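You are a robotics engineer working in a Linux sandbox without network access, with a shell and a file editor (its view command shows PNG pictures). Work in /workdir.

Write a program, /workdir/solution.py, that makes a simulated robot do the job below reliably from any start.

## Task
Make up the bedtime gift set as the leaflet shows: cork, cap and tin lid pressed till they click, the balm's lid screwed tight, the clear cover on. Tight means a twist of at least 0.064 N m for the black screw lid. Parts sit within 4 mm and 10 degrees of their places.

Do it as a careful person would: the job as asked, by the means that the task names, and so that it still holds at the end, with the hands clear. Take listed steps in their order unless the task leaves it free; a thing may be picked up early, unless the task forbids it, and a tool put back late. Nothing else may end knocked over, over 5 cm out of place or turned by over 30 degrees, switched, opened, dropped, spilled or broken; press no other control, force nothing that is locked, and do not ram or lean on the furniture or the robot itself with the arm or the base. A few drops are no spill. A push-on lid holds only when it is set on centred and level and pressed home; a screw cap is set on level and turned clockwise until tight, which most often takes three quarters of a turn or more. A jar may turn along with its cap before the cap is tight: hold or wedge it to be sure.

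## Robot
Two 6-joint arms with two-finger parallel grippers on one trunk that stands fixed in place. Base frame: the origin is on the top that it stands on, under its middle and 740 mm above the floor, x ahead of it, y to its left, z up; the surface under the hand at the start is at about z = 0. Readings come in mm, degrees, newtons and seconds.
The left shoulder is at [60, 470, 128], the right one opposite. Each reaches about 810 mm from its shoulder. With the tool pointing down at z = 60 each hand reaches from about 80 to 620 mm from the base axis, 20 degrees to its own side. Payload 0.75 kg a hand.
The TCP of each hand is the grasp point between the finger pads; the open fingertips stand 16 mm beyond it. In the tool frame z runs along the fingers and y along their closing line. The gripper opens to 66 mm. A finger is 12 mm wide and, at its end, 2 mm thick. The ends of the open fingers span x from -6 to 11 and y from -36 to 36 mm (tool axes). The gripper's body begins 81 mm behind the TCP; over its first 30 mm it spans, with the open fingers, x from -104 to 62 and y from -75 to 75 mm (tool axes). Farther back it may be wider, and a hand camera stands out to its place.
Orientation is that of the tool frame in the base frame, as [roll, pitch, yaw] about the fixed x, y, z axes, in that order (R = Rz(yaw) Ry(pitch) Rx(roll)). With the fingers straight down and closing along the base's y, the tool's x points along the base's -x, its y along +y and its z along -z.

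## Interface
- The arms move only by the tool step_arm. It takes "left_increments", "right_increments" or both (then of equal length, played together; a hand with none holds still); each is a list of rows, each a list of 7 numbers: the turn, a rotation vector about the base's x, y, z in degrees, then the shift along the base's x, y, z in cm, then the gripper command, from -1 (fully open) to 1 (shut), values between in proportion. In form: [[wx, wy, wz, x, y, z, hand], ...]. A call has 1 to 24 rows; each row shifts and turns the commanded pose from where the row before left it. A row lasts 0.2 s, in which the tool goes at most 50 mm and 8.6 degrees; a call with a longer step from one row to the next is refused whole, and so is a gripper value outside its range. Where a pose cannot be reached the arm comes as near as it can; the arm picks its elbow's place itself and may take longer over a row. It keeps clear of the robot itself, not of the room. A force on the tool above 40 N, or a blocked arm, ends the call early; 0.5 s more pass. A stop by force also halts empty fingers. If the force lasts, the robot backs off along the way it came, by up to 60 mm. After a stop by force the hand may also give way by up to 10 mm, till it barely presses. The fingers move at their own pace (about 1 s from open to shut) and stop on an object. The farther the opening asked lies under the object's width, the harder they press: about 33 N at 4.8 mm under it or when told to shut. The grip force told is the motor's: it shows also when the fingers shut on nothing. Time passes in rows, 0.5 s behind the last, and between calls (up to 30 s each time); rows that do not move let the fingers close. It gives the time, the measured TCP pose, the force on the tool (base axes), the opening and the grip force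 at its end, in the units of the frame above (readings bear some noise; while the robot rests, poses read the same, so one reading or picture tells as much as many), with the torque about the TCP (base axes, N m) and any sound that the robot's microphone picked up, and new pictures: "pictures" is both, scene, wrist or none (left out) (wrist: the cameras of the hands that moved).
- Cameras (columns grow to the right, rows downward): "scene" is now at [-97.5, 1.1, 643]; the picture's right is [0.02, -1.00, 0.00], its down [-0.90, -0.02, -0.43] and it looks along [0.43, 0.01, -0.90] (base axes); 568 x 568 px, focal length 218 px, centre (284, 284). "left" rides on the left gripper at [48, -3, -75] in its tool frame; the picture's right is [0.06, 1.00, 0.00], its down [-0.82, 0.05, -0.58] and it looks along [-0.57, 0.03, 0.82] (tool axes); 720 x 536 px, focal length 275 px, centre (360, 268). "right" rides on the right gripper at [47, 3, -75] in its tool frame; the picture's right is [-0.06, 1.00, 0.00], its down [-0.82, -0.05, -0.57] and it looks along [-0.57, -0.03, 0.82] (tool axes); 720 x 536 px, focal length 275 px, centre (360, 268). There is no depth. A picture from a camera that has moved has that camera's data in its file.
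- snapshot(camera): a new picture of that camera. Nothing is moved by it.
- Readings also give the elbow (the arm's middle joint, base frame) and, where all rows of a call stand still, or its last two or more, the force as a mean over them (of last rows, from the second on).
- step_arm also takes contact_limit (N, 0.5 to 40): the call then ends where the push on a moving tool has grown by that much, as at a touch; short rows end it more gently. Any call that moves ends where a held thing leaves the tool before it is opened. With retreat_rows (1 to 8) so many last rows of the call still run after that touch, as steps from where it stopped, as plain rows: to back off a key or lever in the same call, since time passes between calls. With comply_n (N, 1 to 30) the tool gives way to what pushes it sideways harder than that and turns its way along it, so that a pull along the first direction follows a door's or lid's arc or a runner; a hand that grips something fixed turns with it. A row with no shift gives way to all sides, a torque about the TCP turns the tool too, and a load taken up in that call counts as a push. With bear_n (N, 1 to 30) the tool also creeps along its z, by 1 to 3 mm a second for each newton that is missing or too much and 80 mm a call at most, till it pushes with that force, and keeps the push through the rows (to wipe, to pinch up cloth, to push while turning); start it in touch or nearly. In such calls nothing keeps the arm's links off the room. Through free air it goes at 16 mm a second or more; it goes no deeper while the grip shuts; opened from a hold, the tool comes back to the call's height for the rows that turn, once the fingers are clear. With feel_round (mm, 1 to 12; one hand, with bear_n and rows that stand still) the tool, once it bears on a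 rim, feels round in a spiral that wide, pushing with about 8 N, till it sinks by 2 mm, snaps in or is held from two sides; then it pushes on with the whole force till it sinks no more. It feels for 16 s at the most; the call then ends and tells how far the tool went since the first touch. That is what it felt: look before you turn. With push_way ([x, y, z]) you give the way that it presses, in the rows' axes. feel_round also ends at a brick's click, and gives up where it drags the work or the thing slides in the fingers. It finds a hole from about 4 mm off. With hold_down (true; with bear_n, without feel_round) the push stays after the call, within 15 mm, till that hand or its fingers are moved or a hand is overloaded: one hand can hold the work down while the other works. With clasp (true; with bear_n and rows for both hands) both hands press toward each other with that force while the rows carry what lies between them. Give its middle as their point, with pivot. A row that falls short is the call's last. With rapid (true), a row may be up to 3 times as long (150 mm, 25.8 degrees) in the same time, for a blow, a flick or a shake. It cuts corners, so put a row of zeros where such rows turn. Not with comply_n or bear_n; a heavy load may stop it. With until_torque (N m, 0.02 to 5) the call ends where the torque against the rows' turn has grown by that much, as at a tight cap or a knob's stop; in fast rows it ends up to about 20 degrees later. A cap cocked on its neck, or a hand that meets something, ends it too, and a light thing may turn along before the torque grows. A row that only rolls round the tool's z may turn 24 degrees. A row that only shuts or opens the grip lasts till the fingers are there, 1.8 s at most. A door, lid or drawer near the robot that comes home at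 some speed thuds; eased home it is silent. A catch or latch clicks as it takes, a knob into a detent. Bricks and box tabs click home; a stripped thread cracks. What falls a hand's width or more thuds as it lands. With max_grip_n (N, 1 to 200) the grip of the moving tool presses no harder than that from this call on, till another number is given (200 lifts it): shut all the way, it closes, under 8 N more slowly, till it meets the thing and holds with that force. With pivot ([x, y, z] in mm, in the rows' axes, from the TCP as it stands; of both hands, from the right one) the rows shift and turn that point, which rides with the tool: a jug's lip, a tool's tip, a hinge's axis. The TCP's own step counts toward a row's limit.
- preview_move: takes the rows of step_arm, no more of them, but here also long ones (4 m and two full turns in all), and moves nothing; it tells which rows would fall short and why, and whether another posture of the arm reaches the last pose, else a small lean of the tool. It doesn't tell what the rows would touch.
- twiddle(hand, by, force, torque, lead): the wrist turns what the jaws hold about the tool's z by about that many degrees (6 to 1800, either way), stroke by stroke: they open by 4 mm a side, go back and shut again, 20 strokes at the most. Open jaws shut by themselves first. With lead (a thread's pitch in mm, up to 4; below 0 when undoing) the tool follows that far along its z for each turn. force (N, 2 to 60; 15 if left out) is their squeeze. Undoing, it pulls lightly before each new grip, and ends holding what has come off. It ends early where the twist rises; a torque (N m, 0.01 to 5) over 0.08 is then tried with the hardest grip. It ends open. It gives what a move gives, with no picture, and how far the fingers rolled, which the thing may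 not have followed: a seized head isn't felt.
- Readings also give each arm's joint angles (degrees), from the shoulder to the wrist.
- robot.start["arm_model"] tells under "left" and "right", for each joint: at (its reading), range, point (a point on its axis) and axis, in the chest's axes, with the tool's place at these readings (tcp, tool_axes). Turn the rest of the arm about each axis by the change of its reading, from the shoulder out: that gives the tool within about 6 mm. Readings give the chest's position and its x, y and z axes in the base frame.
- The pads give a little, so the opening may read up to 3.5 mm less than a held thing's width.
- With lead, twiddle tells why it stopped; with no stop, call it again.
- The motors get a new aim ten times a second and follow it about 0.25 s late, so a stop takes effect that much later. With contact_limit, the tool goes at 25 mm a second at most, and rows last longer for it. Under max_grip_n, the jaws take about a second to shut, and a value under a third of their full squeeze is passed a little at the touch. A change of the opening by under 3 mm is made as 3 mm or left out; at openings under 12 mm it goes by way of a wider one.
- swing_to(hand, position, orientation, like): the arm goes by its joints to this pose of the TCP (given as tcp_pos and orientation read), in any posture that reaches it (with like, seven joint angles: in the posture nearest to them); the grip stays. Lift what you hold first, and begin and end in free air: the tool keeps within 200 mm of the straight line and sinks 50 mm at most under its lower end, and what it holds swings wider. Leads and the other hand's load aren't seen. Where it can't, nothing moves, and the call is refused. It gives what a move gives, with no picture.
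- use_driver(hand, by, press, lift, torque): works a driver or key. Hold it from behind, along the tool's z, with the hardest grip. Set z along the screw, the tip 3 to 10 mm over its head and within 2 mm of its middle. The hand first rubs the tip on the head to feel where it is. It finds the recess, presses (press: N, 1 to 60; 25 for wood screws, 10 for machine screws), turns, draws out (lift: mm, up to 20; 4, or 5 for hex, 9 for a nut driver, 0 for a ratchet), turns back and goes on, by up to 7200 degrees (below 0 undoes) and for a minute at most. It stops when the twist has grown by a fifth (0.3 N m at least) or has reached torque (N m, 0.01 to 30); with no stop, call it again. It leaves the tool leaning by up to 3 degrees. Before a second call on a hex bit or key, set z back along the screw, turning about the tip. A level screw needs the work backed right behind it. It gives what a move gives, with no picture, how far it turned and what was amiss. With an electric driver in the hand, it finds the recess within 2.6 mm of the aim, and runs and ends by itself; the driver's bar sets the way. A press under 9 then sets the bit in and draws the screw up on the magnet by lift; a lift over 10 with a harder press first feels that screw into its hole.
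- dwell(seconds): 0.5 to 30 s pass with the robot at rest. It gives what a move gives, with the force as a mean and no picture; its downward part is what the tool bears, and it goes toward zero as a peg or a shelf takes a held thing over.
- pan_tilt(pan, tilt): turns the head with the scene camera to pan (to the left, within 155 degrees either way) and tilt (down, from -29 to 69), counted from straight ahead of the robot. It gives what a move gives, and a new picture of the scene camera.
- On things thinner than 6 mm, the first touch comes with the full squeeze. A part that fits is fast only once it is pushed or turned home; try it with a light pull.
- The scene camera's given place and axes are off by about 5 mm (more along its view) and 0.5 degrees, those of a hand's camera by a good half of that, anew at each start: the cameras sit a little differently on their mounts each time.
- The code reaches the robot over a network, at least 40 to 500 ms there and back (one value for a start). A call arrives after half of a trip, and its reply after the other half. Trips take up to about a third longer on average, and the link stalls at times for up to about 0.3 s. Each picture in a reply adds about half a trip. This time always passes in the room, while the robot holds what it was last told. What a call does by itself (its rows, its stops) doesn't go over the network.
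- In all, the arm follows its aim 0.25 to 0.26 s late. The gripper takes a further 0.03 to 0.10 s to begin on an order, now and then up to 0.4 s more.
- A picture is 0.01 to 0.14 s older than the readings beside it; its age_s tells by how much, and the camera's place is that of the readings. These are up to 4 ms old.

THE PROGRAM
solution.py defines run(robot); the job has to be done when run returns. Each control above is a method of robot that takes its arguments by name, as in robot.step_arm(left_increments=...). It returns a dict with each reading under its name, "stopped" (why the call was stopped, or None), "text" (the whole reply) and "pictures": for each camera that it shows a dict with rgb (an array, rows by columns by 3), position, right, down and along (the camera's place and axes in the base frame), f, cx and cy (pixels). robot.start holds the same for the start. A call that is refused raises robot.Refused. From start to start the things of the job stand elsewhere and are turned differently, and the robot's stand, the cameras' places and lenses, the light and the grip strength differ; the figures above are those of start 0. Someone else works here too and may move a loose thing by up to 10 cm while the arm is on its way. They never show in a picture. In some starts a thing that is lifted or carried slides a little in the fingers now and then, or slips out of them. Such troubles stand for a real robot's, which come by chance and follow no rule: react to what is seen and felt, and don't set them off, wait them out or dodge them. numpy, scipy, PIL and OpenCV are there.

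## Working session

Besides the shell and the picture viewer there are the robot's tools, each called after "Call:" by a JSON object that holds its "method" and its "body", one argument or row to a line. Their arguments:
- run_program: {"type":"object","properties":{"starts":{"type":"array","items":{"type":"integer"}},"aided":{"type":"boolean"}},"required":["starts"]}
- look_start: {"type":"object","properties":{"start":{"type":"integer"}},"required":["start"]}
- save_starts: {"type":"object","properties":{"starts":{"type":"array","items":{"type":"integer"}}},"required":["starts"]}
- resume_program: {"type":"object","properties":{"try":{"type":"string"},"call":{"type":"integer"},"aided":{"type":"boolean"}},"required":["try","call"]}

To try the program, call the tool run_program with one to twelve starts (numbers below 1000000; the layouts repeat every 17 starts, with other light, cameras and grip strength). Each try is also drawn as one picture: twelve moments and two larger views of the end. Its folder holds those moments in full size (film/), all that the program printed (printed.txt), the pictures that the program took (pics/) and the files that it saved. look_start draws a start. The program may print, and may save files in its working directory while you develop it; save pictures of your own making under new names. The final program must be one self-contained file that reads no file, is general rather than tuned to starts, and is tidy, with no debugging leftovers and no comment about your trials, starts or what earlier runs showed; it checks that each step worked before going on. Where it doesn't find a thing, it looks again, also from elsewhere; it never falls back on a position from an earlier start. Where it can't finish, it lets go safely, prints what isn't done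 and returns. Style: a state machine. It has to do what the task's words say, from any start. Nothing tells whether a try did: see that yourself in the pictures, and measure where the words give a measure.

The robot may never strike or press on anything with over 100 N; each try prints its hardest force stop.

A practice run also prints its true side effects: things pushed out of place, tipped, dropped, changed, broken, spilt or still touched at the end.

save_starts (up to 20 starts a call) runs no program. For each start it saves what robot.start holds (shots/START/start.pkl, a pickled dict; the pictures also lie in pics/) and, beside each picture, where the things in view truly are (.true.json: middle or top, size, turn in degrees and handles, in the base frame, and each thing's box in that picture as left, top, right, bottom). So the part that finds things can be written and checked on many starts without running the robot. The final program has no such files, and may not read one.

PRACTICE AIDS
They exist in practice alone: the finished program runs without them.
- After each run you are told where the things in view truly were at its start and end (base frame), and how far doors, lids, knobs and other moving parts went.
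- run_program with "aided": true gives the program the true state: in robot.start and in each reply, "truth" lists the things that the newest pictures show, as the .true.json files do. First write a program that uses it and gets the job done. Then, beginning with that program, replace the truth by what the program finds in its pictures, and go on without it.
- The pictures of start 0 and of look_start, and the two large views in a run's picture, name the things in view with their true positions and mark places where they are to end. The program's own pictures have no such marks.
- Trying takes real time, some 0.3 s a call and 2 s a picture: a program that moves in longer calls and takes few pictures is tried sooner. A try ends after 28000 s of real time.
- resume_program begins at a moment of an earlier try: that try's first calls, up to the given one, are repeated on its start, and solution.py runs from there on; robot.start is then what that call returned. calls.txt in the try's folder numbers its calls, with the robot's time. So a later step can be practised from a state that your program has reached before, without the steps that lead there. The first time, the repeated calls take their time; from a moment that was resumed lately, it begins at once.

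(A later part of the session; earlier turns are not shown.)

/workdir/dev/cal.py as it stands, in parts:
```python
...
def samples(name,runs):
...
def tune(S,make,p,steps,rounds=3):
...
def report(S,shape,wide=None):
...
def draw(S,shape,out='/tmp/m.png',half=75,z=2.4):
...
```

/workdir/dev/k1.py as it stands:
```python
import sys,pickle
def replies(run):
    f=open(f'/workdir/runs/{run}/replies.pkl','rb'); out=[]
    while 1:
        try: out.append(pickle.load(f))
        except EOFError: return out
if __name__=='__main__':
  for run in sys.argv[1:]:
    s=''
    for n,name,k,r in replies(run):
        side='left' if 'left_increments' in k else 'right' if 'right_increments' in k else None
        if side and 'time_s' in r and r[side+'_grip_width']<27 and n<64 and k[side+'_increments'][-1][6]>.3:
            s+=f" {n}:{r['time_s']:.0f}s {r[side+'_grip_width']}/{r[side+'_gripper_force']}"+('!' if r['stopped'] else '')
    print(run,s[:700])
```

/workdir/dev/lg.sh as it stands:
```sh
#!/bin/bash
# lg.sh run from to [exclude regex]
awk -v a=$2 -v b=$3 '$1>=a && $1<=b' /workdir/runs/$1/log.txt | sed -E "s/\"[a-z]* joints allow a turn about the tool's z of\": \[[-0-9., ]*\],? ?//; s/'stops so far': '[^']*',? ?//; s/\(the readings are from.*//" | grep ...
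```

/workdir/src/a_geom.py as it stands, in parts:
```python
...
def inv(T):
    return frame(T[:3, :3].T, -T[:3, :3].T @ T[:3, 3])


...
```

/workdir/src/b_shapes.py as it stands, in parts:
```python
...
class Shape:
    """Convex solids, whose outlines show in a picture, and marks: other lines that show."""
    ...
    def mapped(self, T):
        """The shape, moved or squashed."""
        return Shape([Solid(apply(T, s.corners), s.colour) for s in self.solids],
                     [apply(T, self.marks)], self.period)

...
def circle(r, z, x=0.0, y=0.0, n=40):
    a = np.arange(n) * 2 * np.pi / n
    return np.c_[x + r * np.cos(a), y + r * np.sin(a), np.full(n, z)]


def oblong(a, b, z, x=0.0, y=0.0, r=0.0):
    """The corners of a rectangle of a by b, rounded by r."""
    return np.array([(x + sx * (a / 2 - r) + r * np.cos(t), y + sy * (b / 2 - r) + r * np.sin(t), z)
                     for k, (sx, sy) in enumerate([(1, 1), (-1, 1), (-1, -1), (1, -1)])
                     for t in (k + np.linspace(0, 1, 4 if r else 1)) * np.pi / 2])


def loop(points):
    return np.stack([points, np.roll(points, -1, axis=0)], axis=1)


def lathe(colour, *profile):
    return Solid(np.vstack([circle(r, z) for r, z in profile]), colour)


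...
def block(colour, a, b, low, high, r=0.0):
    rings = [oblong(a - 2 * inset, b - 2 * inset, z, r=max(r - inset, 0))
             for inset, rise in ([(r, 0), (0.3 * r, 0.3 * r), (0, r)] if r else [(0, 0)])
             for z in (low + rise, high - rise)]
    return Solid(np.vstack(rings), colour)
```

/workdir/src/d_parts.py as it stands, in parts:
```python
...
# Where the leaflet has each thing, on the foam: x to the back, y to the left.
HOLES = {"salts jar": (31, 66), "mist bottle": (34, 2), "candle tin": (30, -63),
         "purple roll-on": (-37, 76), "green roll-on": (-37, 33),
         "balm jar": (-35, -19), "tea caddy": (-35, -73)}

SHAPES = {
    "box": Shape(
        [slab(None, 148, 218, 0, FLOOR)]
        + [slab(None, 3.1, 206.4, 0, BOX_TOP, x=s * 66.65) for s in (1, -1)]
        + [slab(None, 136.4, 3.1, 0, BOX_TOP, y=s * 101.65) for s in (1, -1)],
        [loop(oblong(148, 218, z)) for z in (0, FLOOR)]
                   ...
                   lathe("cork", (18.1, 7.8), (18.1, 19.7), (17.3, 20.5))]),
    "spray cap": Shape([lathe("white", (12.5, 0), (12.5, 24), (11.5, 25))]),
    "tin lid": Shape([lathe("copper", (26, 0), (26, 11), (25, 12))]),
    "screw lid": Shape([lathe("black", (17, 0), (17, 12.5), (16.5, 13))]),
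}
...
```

View /tmp/m.png

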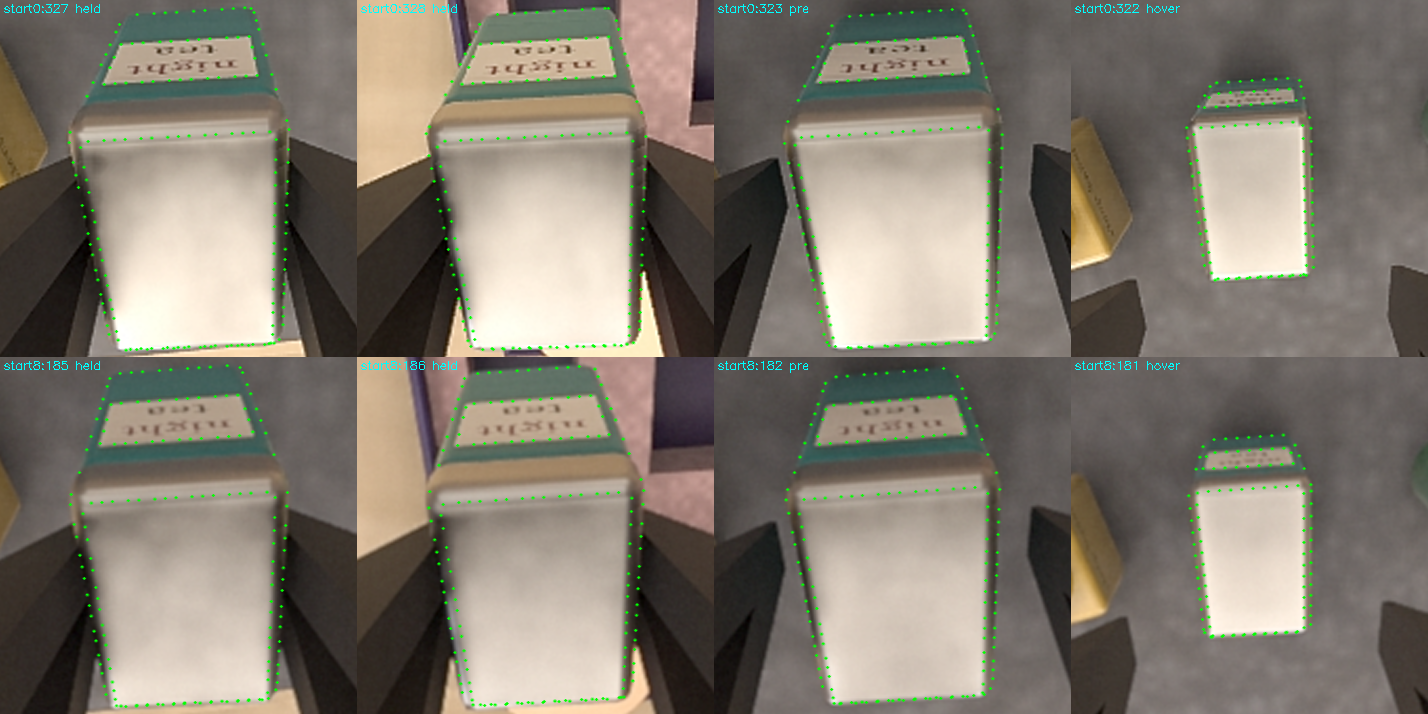

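```bash
cd /workdir/dev; cat > c2.py <<'EOF'
from cal import *
S=samples('tea caddy',['014'])
def make(la,lb,lr,w,z0,z1,ta,tb,ez):
    lab=[loop(np.array([(s*20,y*w/2,z) for y,z in ((1,z0),(-1,z0),(-1,z1),(1,z1))])) for s in (1,-1)]
    return Shape([block("teal",40,28,0,56,1.5),block("metal",la,lb,52,59.8,lr)],lab+[loop(oblong(ta,tb,60,r=1)),loop(oblong(40,28,ez,r=1.5))],period=180)
p=tune(S[::2]+S[1::8],make,[39.8,28.8,2,23.3,22.4,42.9,37.4,25,51.5],[.4,.4,.5,.4,1,1,.6,.4,1],2)
report(S,make(*p))
for n in ('spray cap','cork','tin lid','screw lid','mist bottle','candle tin','green roll-on','purple roll-on','balm jar','salts jar'):
    print(n); S=samples(n,['014']); sh=SHAPES[n]
    if n=='cork': sh=lambda s: SHAPES[n].mapped(s['grip']@np.diag([1,(s['width']+.8)/36,1,1])@inv(s['grip'])) if s['kind']=='held' else SHAPES[n]
    report(S,sh)
    if n in('spray cap','cork','tin lid'): draw([s for s in S if s['kind']=='held'][1::2][:3]+[s for s in S if s['kind']=='seat'][:1],sh,f'/tmp/m_{n[:3]}.png',half=70 if n!='tin lid' else 100,z=2.5 if n!='tin lid' else 1.75)
cv2.imwrite('/tmp/m.png',np.vstack([cv2.imread(f'/tmp/m_{n}.png') for n in('spr','cor','tin')]))
EOF
time python3 c2.py | sed -E 's/ +/ /g'
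```

```text
[ 39.8 28.8 2. 23.3 22.4 42.9 37.4 25. 49.5] 0.687
[ 39.8 28.8 2. 23.3 22.4 42.9 37.4 25. 50. ] 0.698
hover n6 s0.70 min0.59 mean[-0.2 -0.1 -0.3 -0. 0.1] sd[ 0.3 0.5 0.3] widegain 0.00 max 0.02
pre n6 s0.78 min0.74 mean[ 0.3 -0.1 -0.7 -0.1 0.5] sd[ 0.5 0.5 0.2] widegain 0.02 max 0.04
held n12 s0.70 min0.63 mean[ 0.5 -0.1 0.8 0.2 0.6] sd[ 1. 0.2 1.2] widegain 0.01 max 0.03
seat n1 s0.75 min0.75 mean[-0.3 0.4 -1.6 -0.3 0.6] sd[ 0. 0. 0.] widegain 0.05 max 0.05
spray cap
hover n6 s0.95 min0.91 mean[ 0.6 0.5 0.6 0.1 0.1] sd[ 0.2 0.3 0.4] widegain 0.02 max 0.03
pre n6 s0.86 min0.80 mean[ 0.4 0.7 0.3 0. -0.1] sd[ 0.3 0.3 0.5] widegain 0.01 max 0.02
held n12 s0.74 min0.61 mean[ 0.8 0.4 0.5 -0.1 0.1] sd[ 0.4 0.3 0.9] widegain 0.03 max 0.08
seat n6 s0.85 min0.76 mean[-0. 0.3 0.1 0. 0.1] sd[ 0.3 0.4 0.4] widegain 0.02 max 0.07
cork
hover n6 s0.93 min0.84 mean[ 0.4 0.4 0.1 0. -0. ] sd[ 0.3 0.3 0.3] widegain 0.01 max 0.04
pre n6 s0.82 min0.70 mean[ 0.3 0.5 0.1 -0.1 -0. ] sd[ 0.3 0.3 0.2] widegain 0.00 max 0.01
held n11 s0.69 min0.57 mean[ 0.2 -0.5 0.4 0.2 0.4] sd[ 1. 0.5 0.7] widegain 0.03 max 0.07
seat n5 s0.76 min0.67 mean[ 0.1 0.2 -1.5 -0.1 0.1] sd[ 0.1 0.3 0.4] widegain 0.06 max 0.08
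tin lid
hover n6 s0.78 min0.73 mean[ 1.6 0.4 -2.2 -0. 0.1] sd[ 0.6 0.5 0.4] widegain 0.09 max 0.16
pre n6 s0.74 min0.65 mean[ 1.1 0.3 -0.3 0. 0.1] sd[ 0.4 0.4 0.4] widegain -0.03 max 0.04
held n12 s0.70 min0.63 mean[-0.1 -0.3 1.2 0.1 0. ] sd[ 1.1 0.4 0.8] widegain 0.00 max 0.06
seat n5 s0.83 min0.76 mean[ 0.2 0.1 -0.7 -0. -0.1] sd[ 0.1 0.4 1.5] widegain 0.04 max 0.05
screw lid
hover n1 s0.75 min0.75 mean[ 0.7 0.1 -0.2 0. -0.1] sd[ 0. 0. 0.] widegain 0.01 max 0.01
pre n1 s0.52 min0.52 mean[ 0.8 0.2 -0.4 -0. -0. ] sd[ 0. 0. 0.] widegain -0.04 max -0.04
held n2 s0.73 min0.73 mean[ 1.1 -0. 1.1 -0. -0. ] sd[ 0.1 0. 0.2] widegain 0.03 max 0.04
mist bottle
hover n6 s0.64 min0.56 mean[-0.2 -0.5 -0.3 -0.3 0.1] sd[ 0.5 0.3 0.1] widegain 0.01 max 0.06
pre n6 s0.58 min0.55 mean[ 0.1 0.2 0. 0.1 -0. ] sd[ 0.4 0.3 0.4] widegain 0.01 max 0.03
held n12 s0.55 min0.51 mean[-0.4 -0.5 -0.7 -0.1 -0.1] sd[ 0.8 0.2 1.2] widegain 0.01 max 0.04
seat n6 s0.70 min0.61 mean[ 0.4 -0.2 -0.5 0.1 -0.2] sd[ 0.3 0.3 0.3] widegain 0.03 max 0.06
candle tin
hover n6 s0.60 min0.59 mean[ 0.1 -0.4 0.3 -0.1 0.2] sd[ 0.4 0.3 0.3] widegain 0.00 max 0.06
pre n6 s0.60 min0.59 mean[ 0. -0.2 -0.2 -0.3 0.3] sd[ 0.4 0.4 0.3] widegain 0.01 max 0.01
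held n12 s0.62 min0.57 mean[ 0.3 0.2 0. -0.1 0.1] sd[ 0.4 0.5 2.3] widegain -0.02 max 0.01
seat n6 s0.65 min0.59 mean[ 0.3 -0.1 -1.2 -0.3 0.5] sd[ 0.3 0.4 0.1] widegain -0.01 max 0.05
green roll-on
hover n1 s0.76 min0.76 mean[ 0.3 -0.4 1.3 0.5 -0.5] sd[ 0. 0. 0.] widegain 0.06 max 0.06
pre n1 s0.63 min0.63 mean[ 0.3 0.2 -0.8 -0.5 0.1] sd[ 0. 0. 0.] widegain 0.07 max 0.07
held n2 s0.66 min0.62 mean[ 0.8 0.3 1. 0.8 -1.3] sd[ 0.1 0. 0. ] widegain 0.02 max 0.02
seat n1 s0.79 min0.79 mean[ 0.1 -0.3 1.2 -0.1 -0.2] sd[ 0. 0. 0.] widegain -0.00 max -0.00
purple roll-on
hover n1 s0.74 min0.74 mean[ 0.2 -0.3 0.8 0.7 -0.1] sd[ 0. 0. 0.] widegain 0.06 max 0.06
pre n1 s0.61 min0.61 mean[-0.1 0.2 -0.3 -0.2 -0.1] sd[ 0. 0. 0.] widegain 0.05 max 0.05
held n2 s0.67 min0.65 mean[ 0.8 0.3 1. -1.3 -0.8] sd[ 0. 0.1 0. ] widegain 0.02 max 0.03
seat n1 s0.78 min0.78 mean[-0.2 -0.6 0.2 1.1 -0.3] sd[ 0. 0. 0.] widegain 0.04 max 0.04
balm jar
hover n1 s0.93 min0.93 mean[-0.1 0. -0. -0.1 -0.3] sd[ 0. 0. 0.] widegain 0.01 max 0.01
pre n1 s0.78 min0.78 mean[-0. 0.3 -0.3 -0.1 -0.1] sd[ 0. 0. 0.] widegain 0.00 max 0.00
held n2 s0.74 min0.73 mean[ 1.2 -0.1 -0.9 -0.2 -0.1] sd[ 0. 0.1 0.1] widegain -0.00 max 0.01
seat n1 s0.90 min0.90 mean[ 1.1 0.2 -0.6 0.1 -0.3] sd[ 0. 0. 0.] widegain 0.04 max 0.04
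salts jar
hover n6 s0.94 min0.91 mean[-0.2 -0.1 0.4 0. -0.1] sd[ 0.5 0.5 0.3] widegain 0.00 max 0.01
pre n6 s0.83 min0.80 mean[-0. 0.1 -0.1 0. -0. ] sd[ 0.7 0.4 0.4] widegain 0.00 max 0.00
held n12 s0.82 min0.79 mean[ 0.1 0.1 -0.9 0. -0. ] sd[ 0.4 0.8 3.2] widegain 0.02 max 0.18
seat n6 s0.93 min0.86 mean[ 0.3 0. 0.3 -0. 0. ] sd[ 0.3 0.3 0.1] widegain 0.01 max 0.01
real	1m17.021s
user	1m59.442s
sys	0m1.670s
```

View /tmp/m.png

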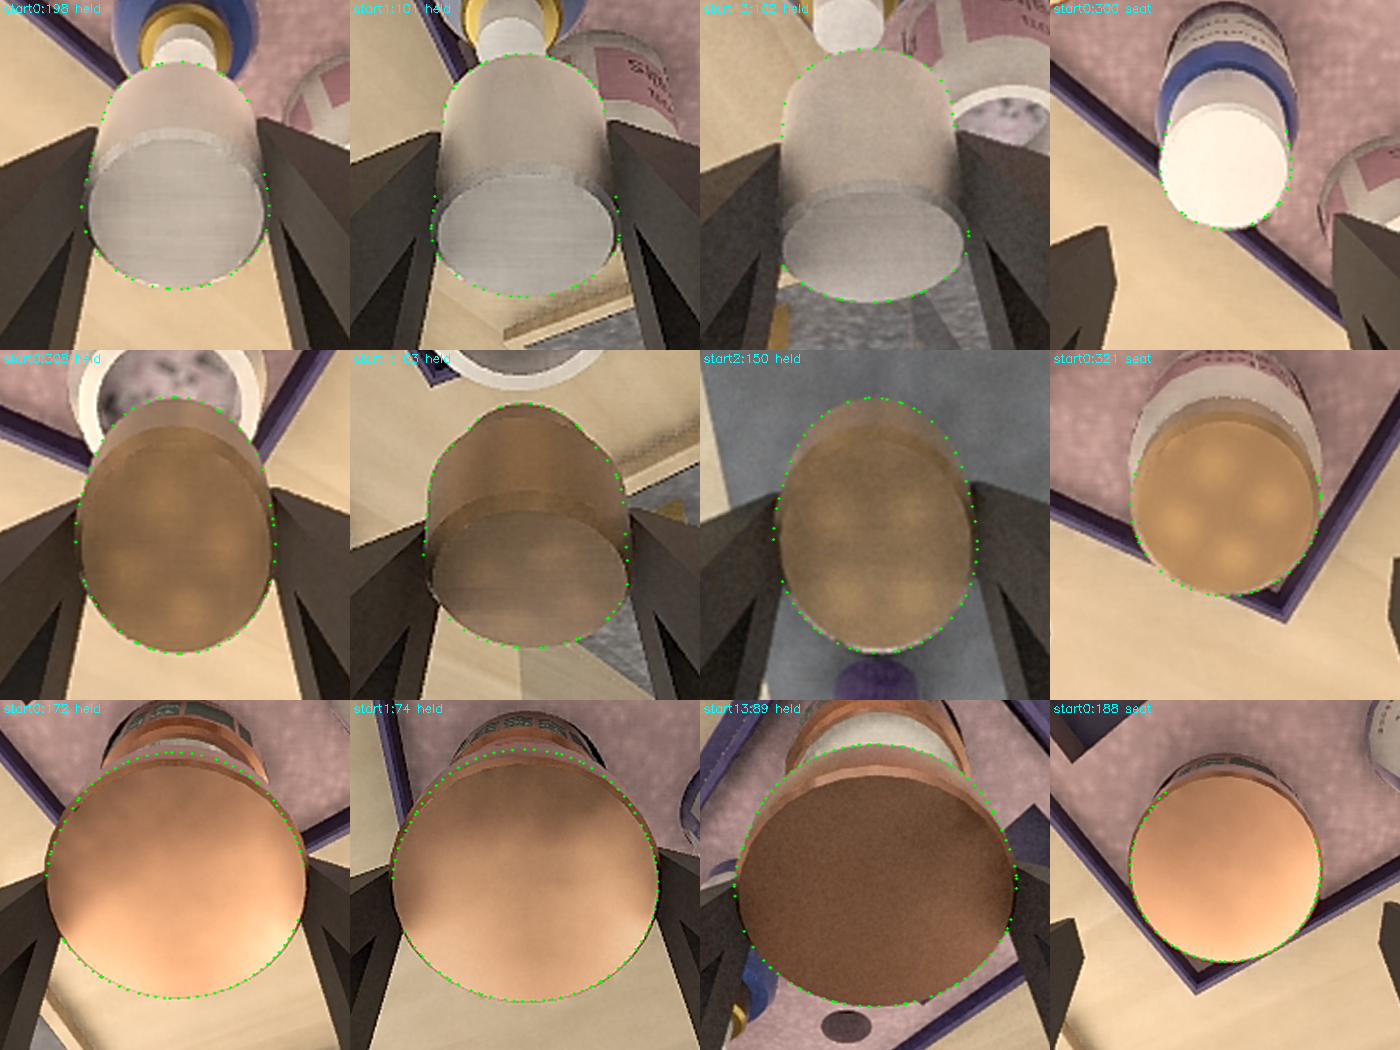

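```bash
cd /workdir/dev; cat > c2.py <<'EOF'
from cal import *
S=samples('tin lid',['014'])
def make(r,ch,rt,h): return Shape([lathe("copper",(r,0),(r,h-ch),(rt,h))],[loop(circle(rt-.05,h))])
p=tune(S,make,[26,1,25,12],[.3,.5,.4,.5],2); report(S,make(*p))
S=samples('spray cap',['014'])
def make(r,ch,rt,h): return Shape([lathe("white",(r,0),(r,h-ch),(rt,h))],[loop(circle(rt-.05,h))])
p=tune(S,make,[12.5,1,11.5,25],[.2,.5,.3,.5],2); report(S,make(*p))
S=samples('cork',['014'])
def make(r,ch,rt,h,z,e):
    b=Shape([lathe("cork",(13.5,0),(13.7,z)),lathe("cork",(r,z),(r,h-ch),(rt,h))],[loop(circle(rt-.05,h))])
    return lambda s: b.mapped(s['grip']@np.diag([1,(s['width']+e)/36,1,1])@inv(s['grip'])) if s['kind']=='held' else b
p=tune(S,make,[18.1,.8,17.3,20.5,7.8,.8],[.2,.4,.3,.5,.5,.4],2); report(S,make(*p)); print([s['width'] for s in S if s['kind']=='held'])
EOF
time python3 c2.py | sed -E 's/ +/ /g'
```

```text
[ 25.7 6.5 25. 13.5] 0.768
[ 25.55 7. 25. 13.5 ] 0.77
hover n6 s0.83 min0.81 mean[-0.6 -0.2 1.2 0.1 -0.1] sd[ 0.4 0.5 0.4] widegain 0.01 max 0.04
pre n6 s0.79 min0.69 mean[-0.7 -0.2 0.6 0.1 -0. ] sd[ 0.4 0.5 0.4] widegain 0.00 max 0.01
held n12 s0.74 min0.65 mean[-1.5 -0.7 1.6 0.1 -0.2] sd[ 0.8 0.5 0.8] widegain 0.01 max 0.04
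seat n5 s0.82 min0.73 mean[-0.8 -0.1 0.6 0.1 -0.4] sd[ 1. 0.4 0.4] widegain 0.01 max 0.06
[ 12.3 1.5 11.5 25. ] 0.73
[ 12.4 2. 11.65 24.75] 0.755
hover n6 s0.83 min0.79 mean[ 0.1 0.2 2.7 -0.1 0.2] sd[ 0.1 0.3 0.8] widegain 0.07 max 0.12
pre n6 s0.83 min0.80 mean[ 0.1 0.5 1. -0.1 0.2] sd[ 0.3 0.3 0.7] widegain 0.02 max 0.03
held n12 s0.73 min0.60 mean[ 0.5 0.2 1.1 -0.3 0.1] sd[ 0.4 0.3 0.8] widegain 0.01 max 0.01
seat n6 s0.76 min0.71 mean[-0. 0.2 1.2 -0.1 0.2] sd[ 0.4 0.5 0.2] widegain 0.03 max 0.08
[ 18.1 1.6 18.2 19. 7.3 1.2] 0.77
[ 18.1 1.6 18.2 19. 7.3 1.2] 0.77
hover n6 s0.89 min0.83 mean[ 0.4 0.4 0.5 0. -0.1] sd[ 0.3 0.3 0.3] widegain 0.00 max 0.01
pre n6 s0.81 min0.75 mean[ 0.4 0.5 0.7 -0.1 -0.2] sd[ 0.3 0.3 0.2] widegain 0.02 max 0.05
held n11 s0.73 min0.66 mean[ 0.5 -0.5 0.4 -0.1 -0.1] sd[ 1.1 0.7 1. ] widegain 0.01 max 0.02
seat n5 s0.74 min0.66 mean[ 0.2 0.3 -1.3 -0.4 0.3] sd[ 0.1 0.3 0.2] widegain 0.04 max 0.05
[27.0, 27.0, 26.9, 26.9, 26.2, 27.8, 27.8, 26.7, 26.7, 27.5, 27.3]
real	1m22.977s
user	1m50.595s
sys	0m0.762s
```

```bash
cd /workdir; grep -h "TWIDDLE" runs/014_start1/log.txt | cut -c1-900; W=125 dev/lg.sh 014_start1 235 400 'search|CHECK|map|grip err| fit |TWIDDLE|STATE (g|c|a|i|rel)' | head -70
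```

```text
250   669 TWIDDLE time_s: 669.0 | left_tcp_pos: [334.3, 389.9, 271.2] | left_orientation: [-176.9, 3.9, 166.7] | left_force: [-0.8, -0.2, 0.4] | left_wrist_torque: [-0.02, 0.0, 0.0] | left_grip_width: 35.1 | left_gripper_force: 0.0 | left_joint angles: [14.2, -16.1, 0.0, 99.0, 3.0, 93.2, 0.9] | left_elbow: [34.9, 476.1, 433.0] | right_tcp_pos: [267.0, 31.1, 106.8] | right_orientation: [-176.5, -2.7, 121.5] | right_force: [-4.5, -10.0, -4.4] | right_wrist_torque: [0.31, -0.19, -0.03] | right_grip_width: 65.9 | right_gripper_force: 0.0 | right_joint angles: [66.0, 42.5, 0.0, 48.1, 4.2, 90.8, 124.4] | right_elbow: [159.9, -245.1, 309.0] | chest position: [-0.2, 0.0, 128.1] | chest axes: [[1.0, 0.0, 0.0], [0.0, 1.0, 0.0], [0.0, 0.0, 1.0]] | head pan, [   2.83    0.93   43.22   -9.05    2.41 -132.06]
251   673 TWIDDLE time_s: 673.2 | left_tcp_pos: [334.3, 389.9, 271.2] | left_orientation: [-176.9, 3.9, 166.7] | left_force: [-1.0, 0.6, 0.2] | left_mean force: [-0.08, -0.1, 0.02] | left_wrist_torque: [0.01, 0.01, -0.02] | left_grip_width: 35.1 | left_gripper_force: 0.1 | left_joint angles: [14.2, -16.1, 0.0, 99.0, 3.0, 93.2, 0.9] | left_elbow: [34.9, 476.1, 433.0] | right_tcp_pos: [266.6, 31.1, 107.5] | right_orientation: [-176.4, -2.6, 121.5] | right_force: [-2.7, -7.1, -2.6] | right_mean force: [-3.08, -6.8, -3.12] | right_wrist_torque: [0.25, -0.21, -0.03] | right_grip_width: 0.0 | right_gripper_force: 4.4 | right_joint angles: [66.0, 42.5, 0.0, 47.9, 4.2, 91.0, 124.4] | right_elbow: [159.9, -245.1, 309.0] | chest position: [-0.2, 0.0, 128.1 [   2.41    0.88   43.92   -9.16    2.27 -132.06]
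252   675 TWIDDLE time_s: 675.4 | left_tcp_pos: [334.3, 389.9, 271.2] | left_orientation: [-176.9, 3.9, 166.7] | left_force: [-0.4, 0.6, -0.3] | left_mean force: [-0.1, 0.04, -0.05] | left_wrist_torque: [0.01, 0.0, 0.01] | left_grip_width: 35.1 | left_gripper_force: 0.0 | left_joint angles: [14.2, -16.1, 0.0, 99.0, 3.0, 93.2, 0.9] | left_elbow: [34.9, 476.1, 433.0] | right_tcp_pos: [266.5, 31.1, 107.7] | right_orientation: [-176.4, -2.6, 121.5] | right_force: [-2.5, -5.1, -2.1] | right_mean force: [-2.21, -5.74, -2.44] | right_wrist_torque: [0.19, -0.13, -0.02] | right_grip_width: 0.0 | right_gripper_force: 3.7 | right_joint angles: [66.0, 42.5, 0.0, 47.9, 4.2, 91.0, 124.4] | right_elbow: [159.9, -245.1, 309.0] | chest position: [-0.2, 0.0, 128.1 [   2.31    0.88   44.12   -9.16    2.27 -132.06]
235 592 RESULT balm jar True [1.19 -0.14 -0.62 -0.09 -0.47 0.19] ([264.0, 32.0, 29.0], -110.0, 0, [6.0, 51.0]) box ([303.0, 3
235 592 plan right screw lid cost 4.28 yaw 7.38 71.11 lean 0.06 spin 90.00 stretch 0.92
239 603 closed 33.10 of 34 force 33.30
240 605 in hand vs plan [1.15 -0.9 1.16 -3.07 -0.38 -0.47] width 33.10
243 614 hover [-1.04 0.89 -12.32 0.44 0.43 0.] over 5.02
244 617 hover [0.94 -0.32 -12.49 0.22 0.06 0.] over 5.19
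245 620 hover [-0.08 -0.07 -12.49 0.12 0.09 0.] over 5.19
246 622 sunk 10.19 [-0.1 0.05 5.88 -0.52 0.34 -0.79] [0.6, -1.1, 5.2]
247 624 sunk 6 [-0.53 -0.27 2.87 -0.82 0.42 -0.29] [-7.9, -15.7, 1.9]
248 625 down [0.54 -0.06 2.85 0.62 -0.4 -0.18] [6.2, 12.7, 6.9]
249 626 down [0.45 0.7 2.66 0.81 -0.45 0.22] [0.8, 1.6, 16.2]
249 626 seen [1.13 1.2 2.32 0.9 -0.68 0.16] entry 7.30 ([264.0, 31.0, 54.0], 163.0, 3, [46.0, 61.0])
249 626 STATE screw screw lid
250 669 !! twiddle {'stopped': 'the force on the tool changed by as much as was asked; the commanded pose is now the measured
251 673 !! twiddle {'stopped': 'the jaws are shut, and hold nothing'}
252 675 !! twiddle {'stopped': 'the jaws are shut, and hold nothing'}
256 684 RESULT screw lid True [0.63 1.22 0.35 -0.26 -0.03 -0.] ([264.0, 33.0, 52.0], 2.0, 0, [45.0, 58.0]) box ([303.0, 38.0,
256 684 plan right green roll-on cost 5.18 yaw 67.42 40.69 lean 21.13 spin 0.00 stretch 0.90
259 694 closed 20.70 of 21.50 force 33.10
260 696 in hand vs plan [-0.25 -0.18 0.98 -0.74 1.35 0.19] width 20.70
263 705 hover [2.31 -1.1 -24.95 -0.25 -0.22 -0.] over 4.95
264 708 hover [1.72 -0.36 -25.39 -0.09 -0.24 -0.] over 5.39
265 710 hover [0.16 -0.6 -25.7 -0.15 0.11 -0.] over 5.70
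266 713 sunk 10.70 [0.92 -1. 16.37 -0.67 0.08 0.73] [-3.1, -8.3, -0.4]
267 715 down [-0.07 1.05 0.66 0.23 -0.21 0.12] [0.6, 1.0, 8.8]
267 715 seen [-0.06 1.05 0.65 0.34 -0.28 0.09] entry 20.00 ([278.0, 84.0, 41.0], -111.0, 1, [6.0, 76.0])
269 721 RESULT green roll-on True [3.63 3.9 -5.56 0.11 -0.01 -0.] ([278.0, 84.0, 41.0], -111.0, 0, [6.0, 76.0]) box ([303.0, 
269 721 TROUBLE inspect the green roll-on does not sit in its place
269 721 STATE recover green roll-on
271 725 plan left green roll-on cost 2.07 yaw -79.31 -79.31 lean 0.20 spin 0.00 stretch 0.77
278 743 closed 20.70 of 21.50 force 32.90
279 745 in hand vs plan [-3.05 0.93 6.74 1.74 2.04 0.54] width 20.70
282 753 hover [0.78 -1.27 -24.39 -0.13 -0.25 -0.] over 4.39
283 755 hover [-0.45 -1.08 -24.44 -0.05 -0.06 -0.] over 4.44
284 758 hover [-1. 0.14 -24.27 0.22 0.21 -0.] over 4.27
285 759 hover [-0.44 0.37 -24.49 0.19 0.27 -0.] over 4.49
286 761 sunk 9.49 [-0.23 0.38 15.63 0.8 0.35 0.14] [-0.3, 1.8, 2.5]
287 764 down [-0.41 -1.39 0.6 -0.29 0.03 -0.17] [2.5, -4.8, 16.3]
287 764 seen [0.28 -1.03 0.83 -0.24 0.03 -0.09] entry 20.00 ([278.0, 81.0, 41.0], -112.0, 1, [6.0, 76.0])
289 769 RESULT green roll-on True [0.09 -0.32 1.33 -0.24 -0.17 0.] ([278.0, 82.0, 41.0], -112.0, 0, [6.0, 76.0]) box ([302.0,
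289 769 plan right purple roll-on cost 7.06 yaw 97.47 70.90 lean 28.07 spin 0.00 stretch 0.92
293 783 closed 20.70 of 21.50 force 32.70
294 784 in hand vs plan [2.01 -0.09 0.03 -0.76 -1.36 0.26] width 20.70
297 795 hover [0.67 1.19 -23.47 0.16 -0.18 0.] over 3.47
298 798 hover [-0.01 0.01 -24.5 -0.16 0. 0.] over 4.50
299 802 sunk 9.50 [-0.12 -0.08 16.52 -0.47 0.02 0.2] [-2.6, -6.4, 1.7]
300 804 down [-0.52 0.18 -1.12 0.17 0.1 0.16] [0.7, 2.6, 6.3]
300 804 seen [0.52 2.59 -0.59 3.97 -1.39 -0.66] entry 20.00 ([292.0, 122.0, 41.0], -110.0, 1, [6.0, 76.0])
302 809 RESULT purple roll-on True [-0.05 0.02 0.09 1.29 -0.9 -0.] ([292.0, 123.0, 41.0], -109.0, 0, [6.0, 76.0]) box ([302.0
302 809 plan left cover cost 2.71 yaw -95.05 -108.99 lean 0.09 spin 0.00 stretch 0.87
306 824 closed 19.10 of 20 force 33.10
307 826 in hand vs plan [-0.46 0.16 0.52 0.66 0.45 0.28] width 19.10
310 835 hover [0.02 -1.14 -33.99 -0.04 0.09 -0.17] over 5.99
311 838 hover [0.13 -0.9 -34.32 0.05 0.08 -0.05] over 6.32
312 840 hover [-0.17 -0.14 -35. 0.2 0.14 -0.03] over 7.00
313 844 sunk 12.00 [0.15 -2.21 28.1 0.03 0.23 -0.32] [1.5, -1.6, 3.6]
314 846 sunk 6 [-0.05 -1.16 25.89 0.38 0.33 -0.43] [-4.3, 7.6, -1.6]
315 848 sunk 9 [-0.98 -0.12 20.48 0.85 0.78 -0.07] [-6.6, 10.5, -3.8]
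316 850 down [0.26 -1.65 0.3 -0.37 -0.18 -0.05] [7.1, -12.1, 13.9]
316 850 seen [1.12 -1.93 0.6 -0.5 -0.43 -0.16] entry 28.00 ([303.0, 37.0, 67.0], -110.0, 0, [6.0, 127.0])
318 855 RESULT cover True [0.64 -1.16 0.98 -0.03 -0.4 -0.15] ([303.0, 37.0, 67.0], -110.0, 0, [6.0, 127.0]) box ([302.0, 38.0
318 855 STATE finish cover
```

```bash
cd /workdir/dev; python3 - <<'EOF'
from k1 import replies
R={n:(name,k,r) for n,name,k,r in replies('014_start1')}
print(R[249][2]['right_tcp_pos'],R[249][2]['right_orientation'],R[249][2]['right_joint angles'],R[249][2]['time_s'])
name,k,r=R[250]; print({q:v for q,v in r.items() if not q.startswith(('left_','right_','chest','head','text','truth'))})
print([ (t['name'],{q:v for q,v in t.items() if q not in('name','box')}) for t in R[256][2]['truth'] if 'screw' in t['name']])
EOF
cat ../runs/014_start1/printed.txt | tail -3; for s in 0 1 2 5 8 13; do echo == $s; W=110 ./lg.sh 014_start$s 0 400 | awk '/STATE press/{printf "\n%s:",$5" "$6} /touch/{printf " T%s",$6} / press [0-9]/{printf " %s(%s,%s)",$4,$7,$10} /snap/{printf " SNAP@%s",$1} /stopped/{printf " STOP@%s",$1}' | tr -d '[]'; echo; done | cut -c1-220
```

```text
[264.4, 30.7, 66.2] [176.5, 1.3, -106.0] [66.5, 41.1, 0.0, 58.4, 3.7, 79.7, -8.3] 626.2
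{'stopped': 'the force on the tool changed by as much as was asked; the commanded pose is now the measured one', 'time_s': 669.0, 'stops so far': '1, the hardest at 40 N', 'fingers rolled': 161.0, 'strokes': 3}
[('black screw lid', {'centre': [264.0, 33.0, 52.0], 'size': [34.0, 34.0, 13.0], 'yaw': 2.0, 'tilt': 0, 'foot_top_z': [45.0, 58.0]})]
insert: the spray cap does not go into its place
inspect: the green roll-on does not sit in its place
The gift set is made up.
== 0

tin lid: T2.56 8(2.06,19.0) SNAP@185 14(1.17,36.6)
spray cap: T-0.95 8(-1.44,28.9) STOP@279
cork : T0.74 SNAP@318 8(-0.56,16.8)
== 1

tin lid: T1.78 SNAP@88 8(0.38,17.9)
spray cap: T-1.07 SNAP@155 8(-2.99,19.3)
cork : T2.21 8(0.57,25.0) STOP@183 STOP@250 STOP@251 STOP@252
== 2
 SNAP@110
spray cap: T-1.72 SNAP@139 8(-2.8,30.7)
cork : T-0.96 SNAP@167 8(-2.01,28.6)
== 5
 STOP@18 STOP@18
tin lid: T0.82 SNAP@145 8(-0.57,25.1)
spray cap: T-3.17 8(-3.97,22.6) SNAP@177 14(-4.75,36.1)
cork : T-1.07 SNAP@207 8(-2.35,26.8)
== 8

tin lid: T2.23 8(1.53,22.9) STOP@96
spray cap: T-1.45 SNAP@135 8(-3.02,27.0)
cork : T-1.3 SNAP@177 8(-2.6,18.1)
== 13
 SNAP@95
spray cap: T0.44 SNAP@113 8(-0.91,29.3)
cork : T2.73 SNAP@166 8(1.18,22.6)
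```

```bash
cd /workdir/dev; python3 - <<'EOF'
from k1 import replies
R={n:(name,k,r) for n,name,k,r in replies('014_start1')}
print(R[250][2]['text'][690:]); print([k for k in R[250][2]])
EOF
sed -n '249,252p' ../runs/014_start1/calls.txt; cd ..; for a in "0 278 300" "1 182 188" "8 95 101" "5 14 22"; do set -- $a; echo == $a; W=135 dev/lg.sh 014_start$1 $2 $3 'search|CHECK|map|hover| fit |tip err' | head -9; done
```

```text
head pan, tilt: [-0.1, 60.0]
stops so far: 1, the hardest at 40 N
stopped: the force on the tool changed by as much as was asked; the commanded pose is now the measured one
fingers rolled: 161.0
strokes: 3
['stopped', 'text', 'time_s', 'left_tcp_pos', 'left_orientation', 'left_force', 'left_wrist_torque', 'left_grip_width', 'left_gripper_force', 'left_joint angles', 'left_elbow', 'right_tcp_pos', 'right_orientation', 'right_force', 'right_wrist_torque', 'right_grip_width', 'right_gripper_force', 'right_joint angles', 'right_elbow', 'chest position', 'chest axes', 'head pan, tilt', 'stops so far', 'fingers rolled', 'strokes', 'truth']
249 626.2 s step_arm
250 669.0 s twiddle
251 673.2 s twiddle
252 675.4 s twiddle
== 0 278 300
278 685 press 8 [-0.14 -0.79 -1.44] [9.6, 12.3, 28.9] ([334.0, -65.0, 88.0], 102.0, 0, [76.0, 101.0])
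279 686 !! step_arm {'stopped': 'stopped in row 4 (right hand): the force on the tool passed its limit at 40 N 
281 690 STATE inspect spray cap
284 692 RESULT spray cap True [2.99 1.66 -4.54 1.81 -4.58 -0.02] ([334.0, -65.0, 88.0], 103.0, 0, [75.0, 100.0]) box ([300.0, -68.0, 17
284 692 TROUBLE inspect the spray cap does not sit in its place
284 692 STATE recover spray cap
286 696 STATE approach spray cap
286 696 plan right spray cap cost 6.14 yaw 19.33 49.36 lean 5.30 spin 30.00 stretch 0.86
287 699 STATE grasp spray cap
== 1 182 188
182 468 press 8 [-1.09 -0.55 0.57] [7.3, 12.8, 25.0] ([354.0, 88.0, 73.0], 57.0, 3, [62.0, 85.0])
183 470 !! step_arm {'stopped': 'stopped in row 4 (right hand): the force on the tool passed its limit at 40 N 
185 472 STATE inspect cork
188 475 RESULT cork True [0.16 0.51 -1.72 1.39 -0.27 0.] ([355.0, 88.0, 73.0], 56.0, 0, [62.0, 83.0]) box ([304.0, 37.0, 17.0], -110.0,
188 475 STATE choose cork
188 475 STATE approach tea caddy
188 475 plan right tea caddy cost 2.72 yaw 2.42 -18.64 lean 0.06 spin 0.00 stretch 0.83
== 8 95 101
 95 299 press 8 [0. -0.13 1.53] [1.7, 4.9, 22.9] ([294.0, -110.0, 53.0], 107.0, 2, [46.0, 60.0])
 96 301 !! step_arm {'stopped': 'stopped in row 4 (right hand): the force on the tool passed its limit at 40 N 
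 98 305 STATE inspect tin lid
101 308 RESULT tin lid True [0.7 0.01 -2.48 -0.19 -0.86 0.01] ([294.0, -110.0, 52.0], 106.0, 0, [46.0, 58.0]) box ([247.0, -55.0, 17.0]
101 308 STATE choose tin lid
101 308 STATE approach spray cap
101 308 plan right spray cap cost 4.00 yaw 29.01 59.47 lean 0.05 spin 15.00 stretch 0.84
== 5 14 22
 14 81 grip err [3.13 0.13 -1.5 -0.2 0.18 0.83]
 15 83 grip err [2.66 -0.09 -1.31 0.08 0.02 0.18]
 16 84 grip err [2.28 -0.15 -1.5 0.27 -0.01 -0.28]
 17 85 grip err [1.9 -0.23 -1.42 0.26 -0.11 -0.38]
 18 86 !! step_arm {'stopped': 'stopped in row 2 (left hand): the force on the tool passed its limit at 40 N 
 18 86 TROUBLE grasp the left arm stopped: stopped in row 2 (left hand): the force on the tool passed its limit at 40 N 
 18 86 STATE recover foam
 20 88 STATE approach foam
 20 88 plan left foam cost 5.45 yaw 169.50 -159.91 lean 7.09 spin 0.00 stretch 0.92
```

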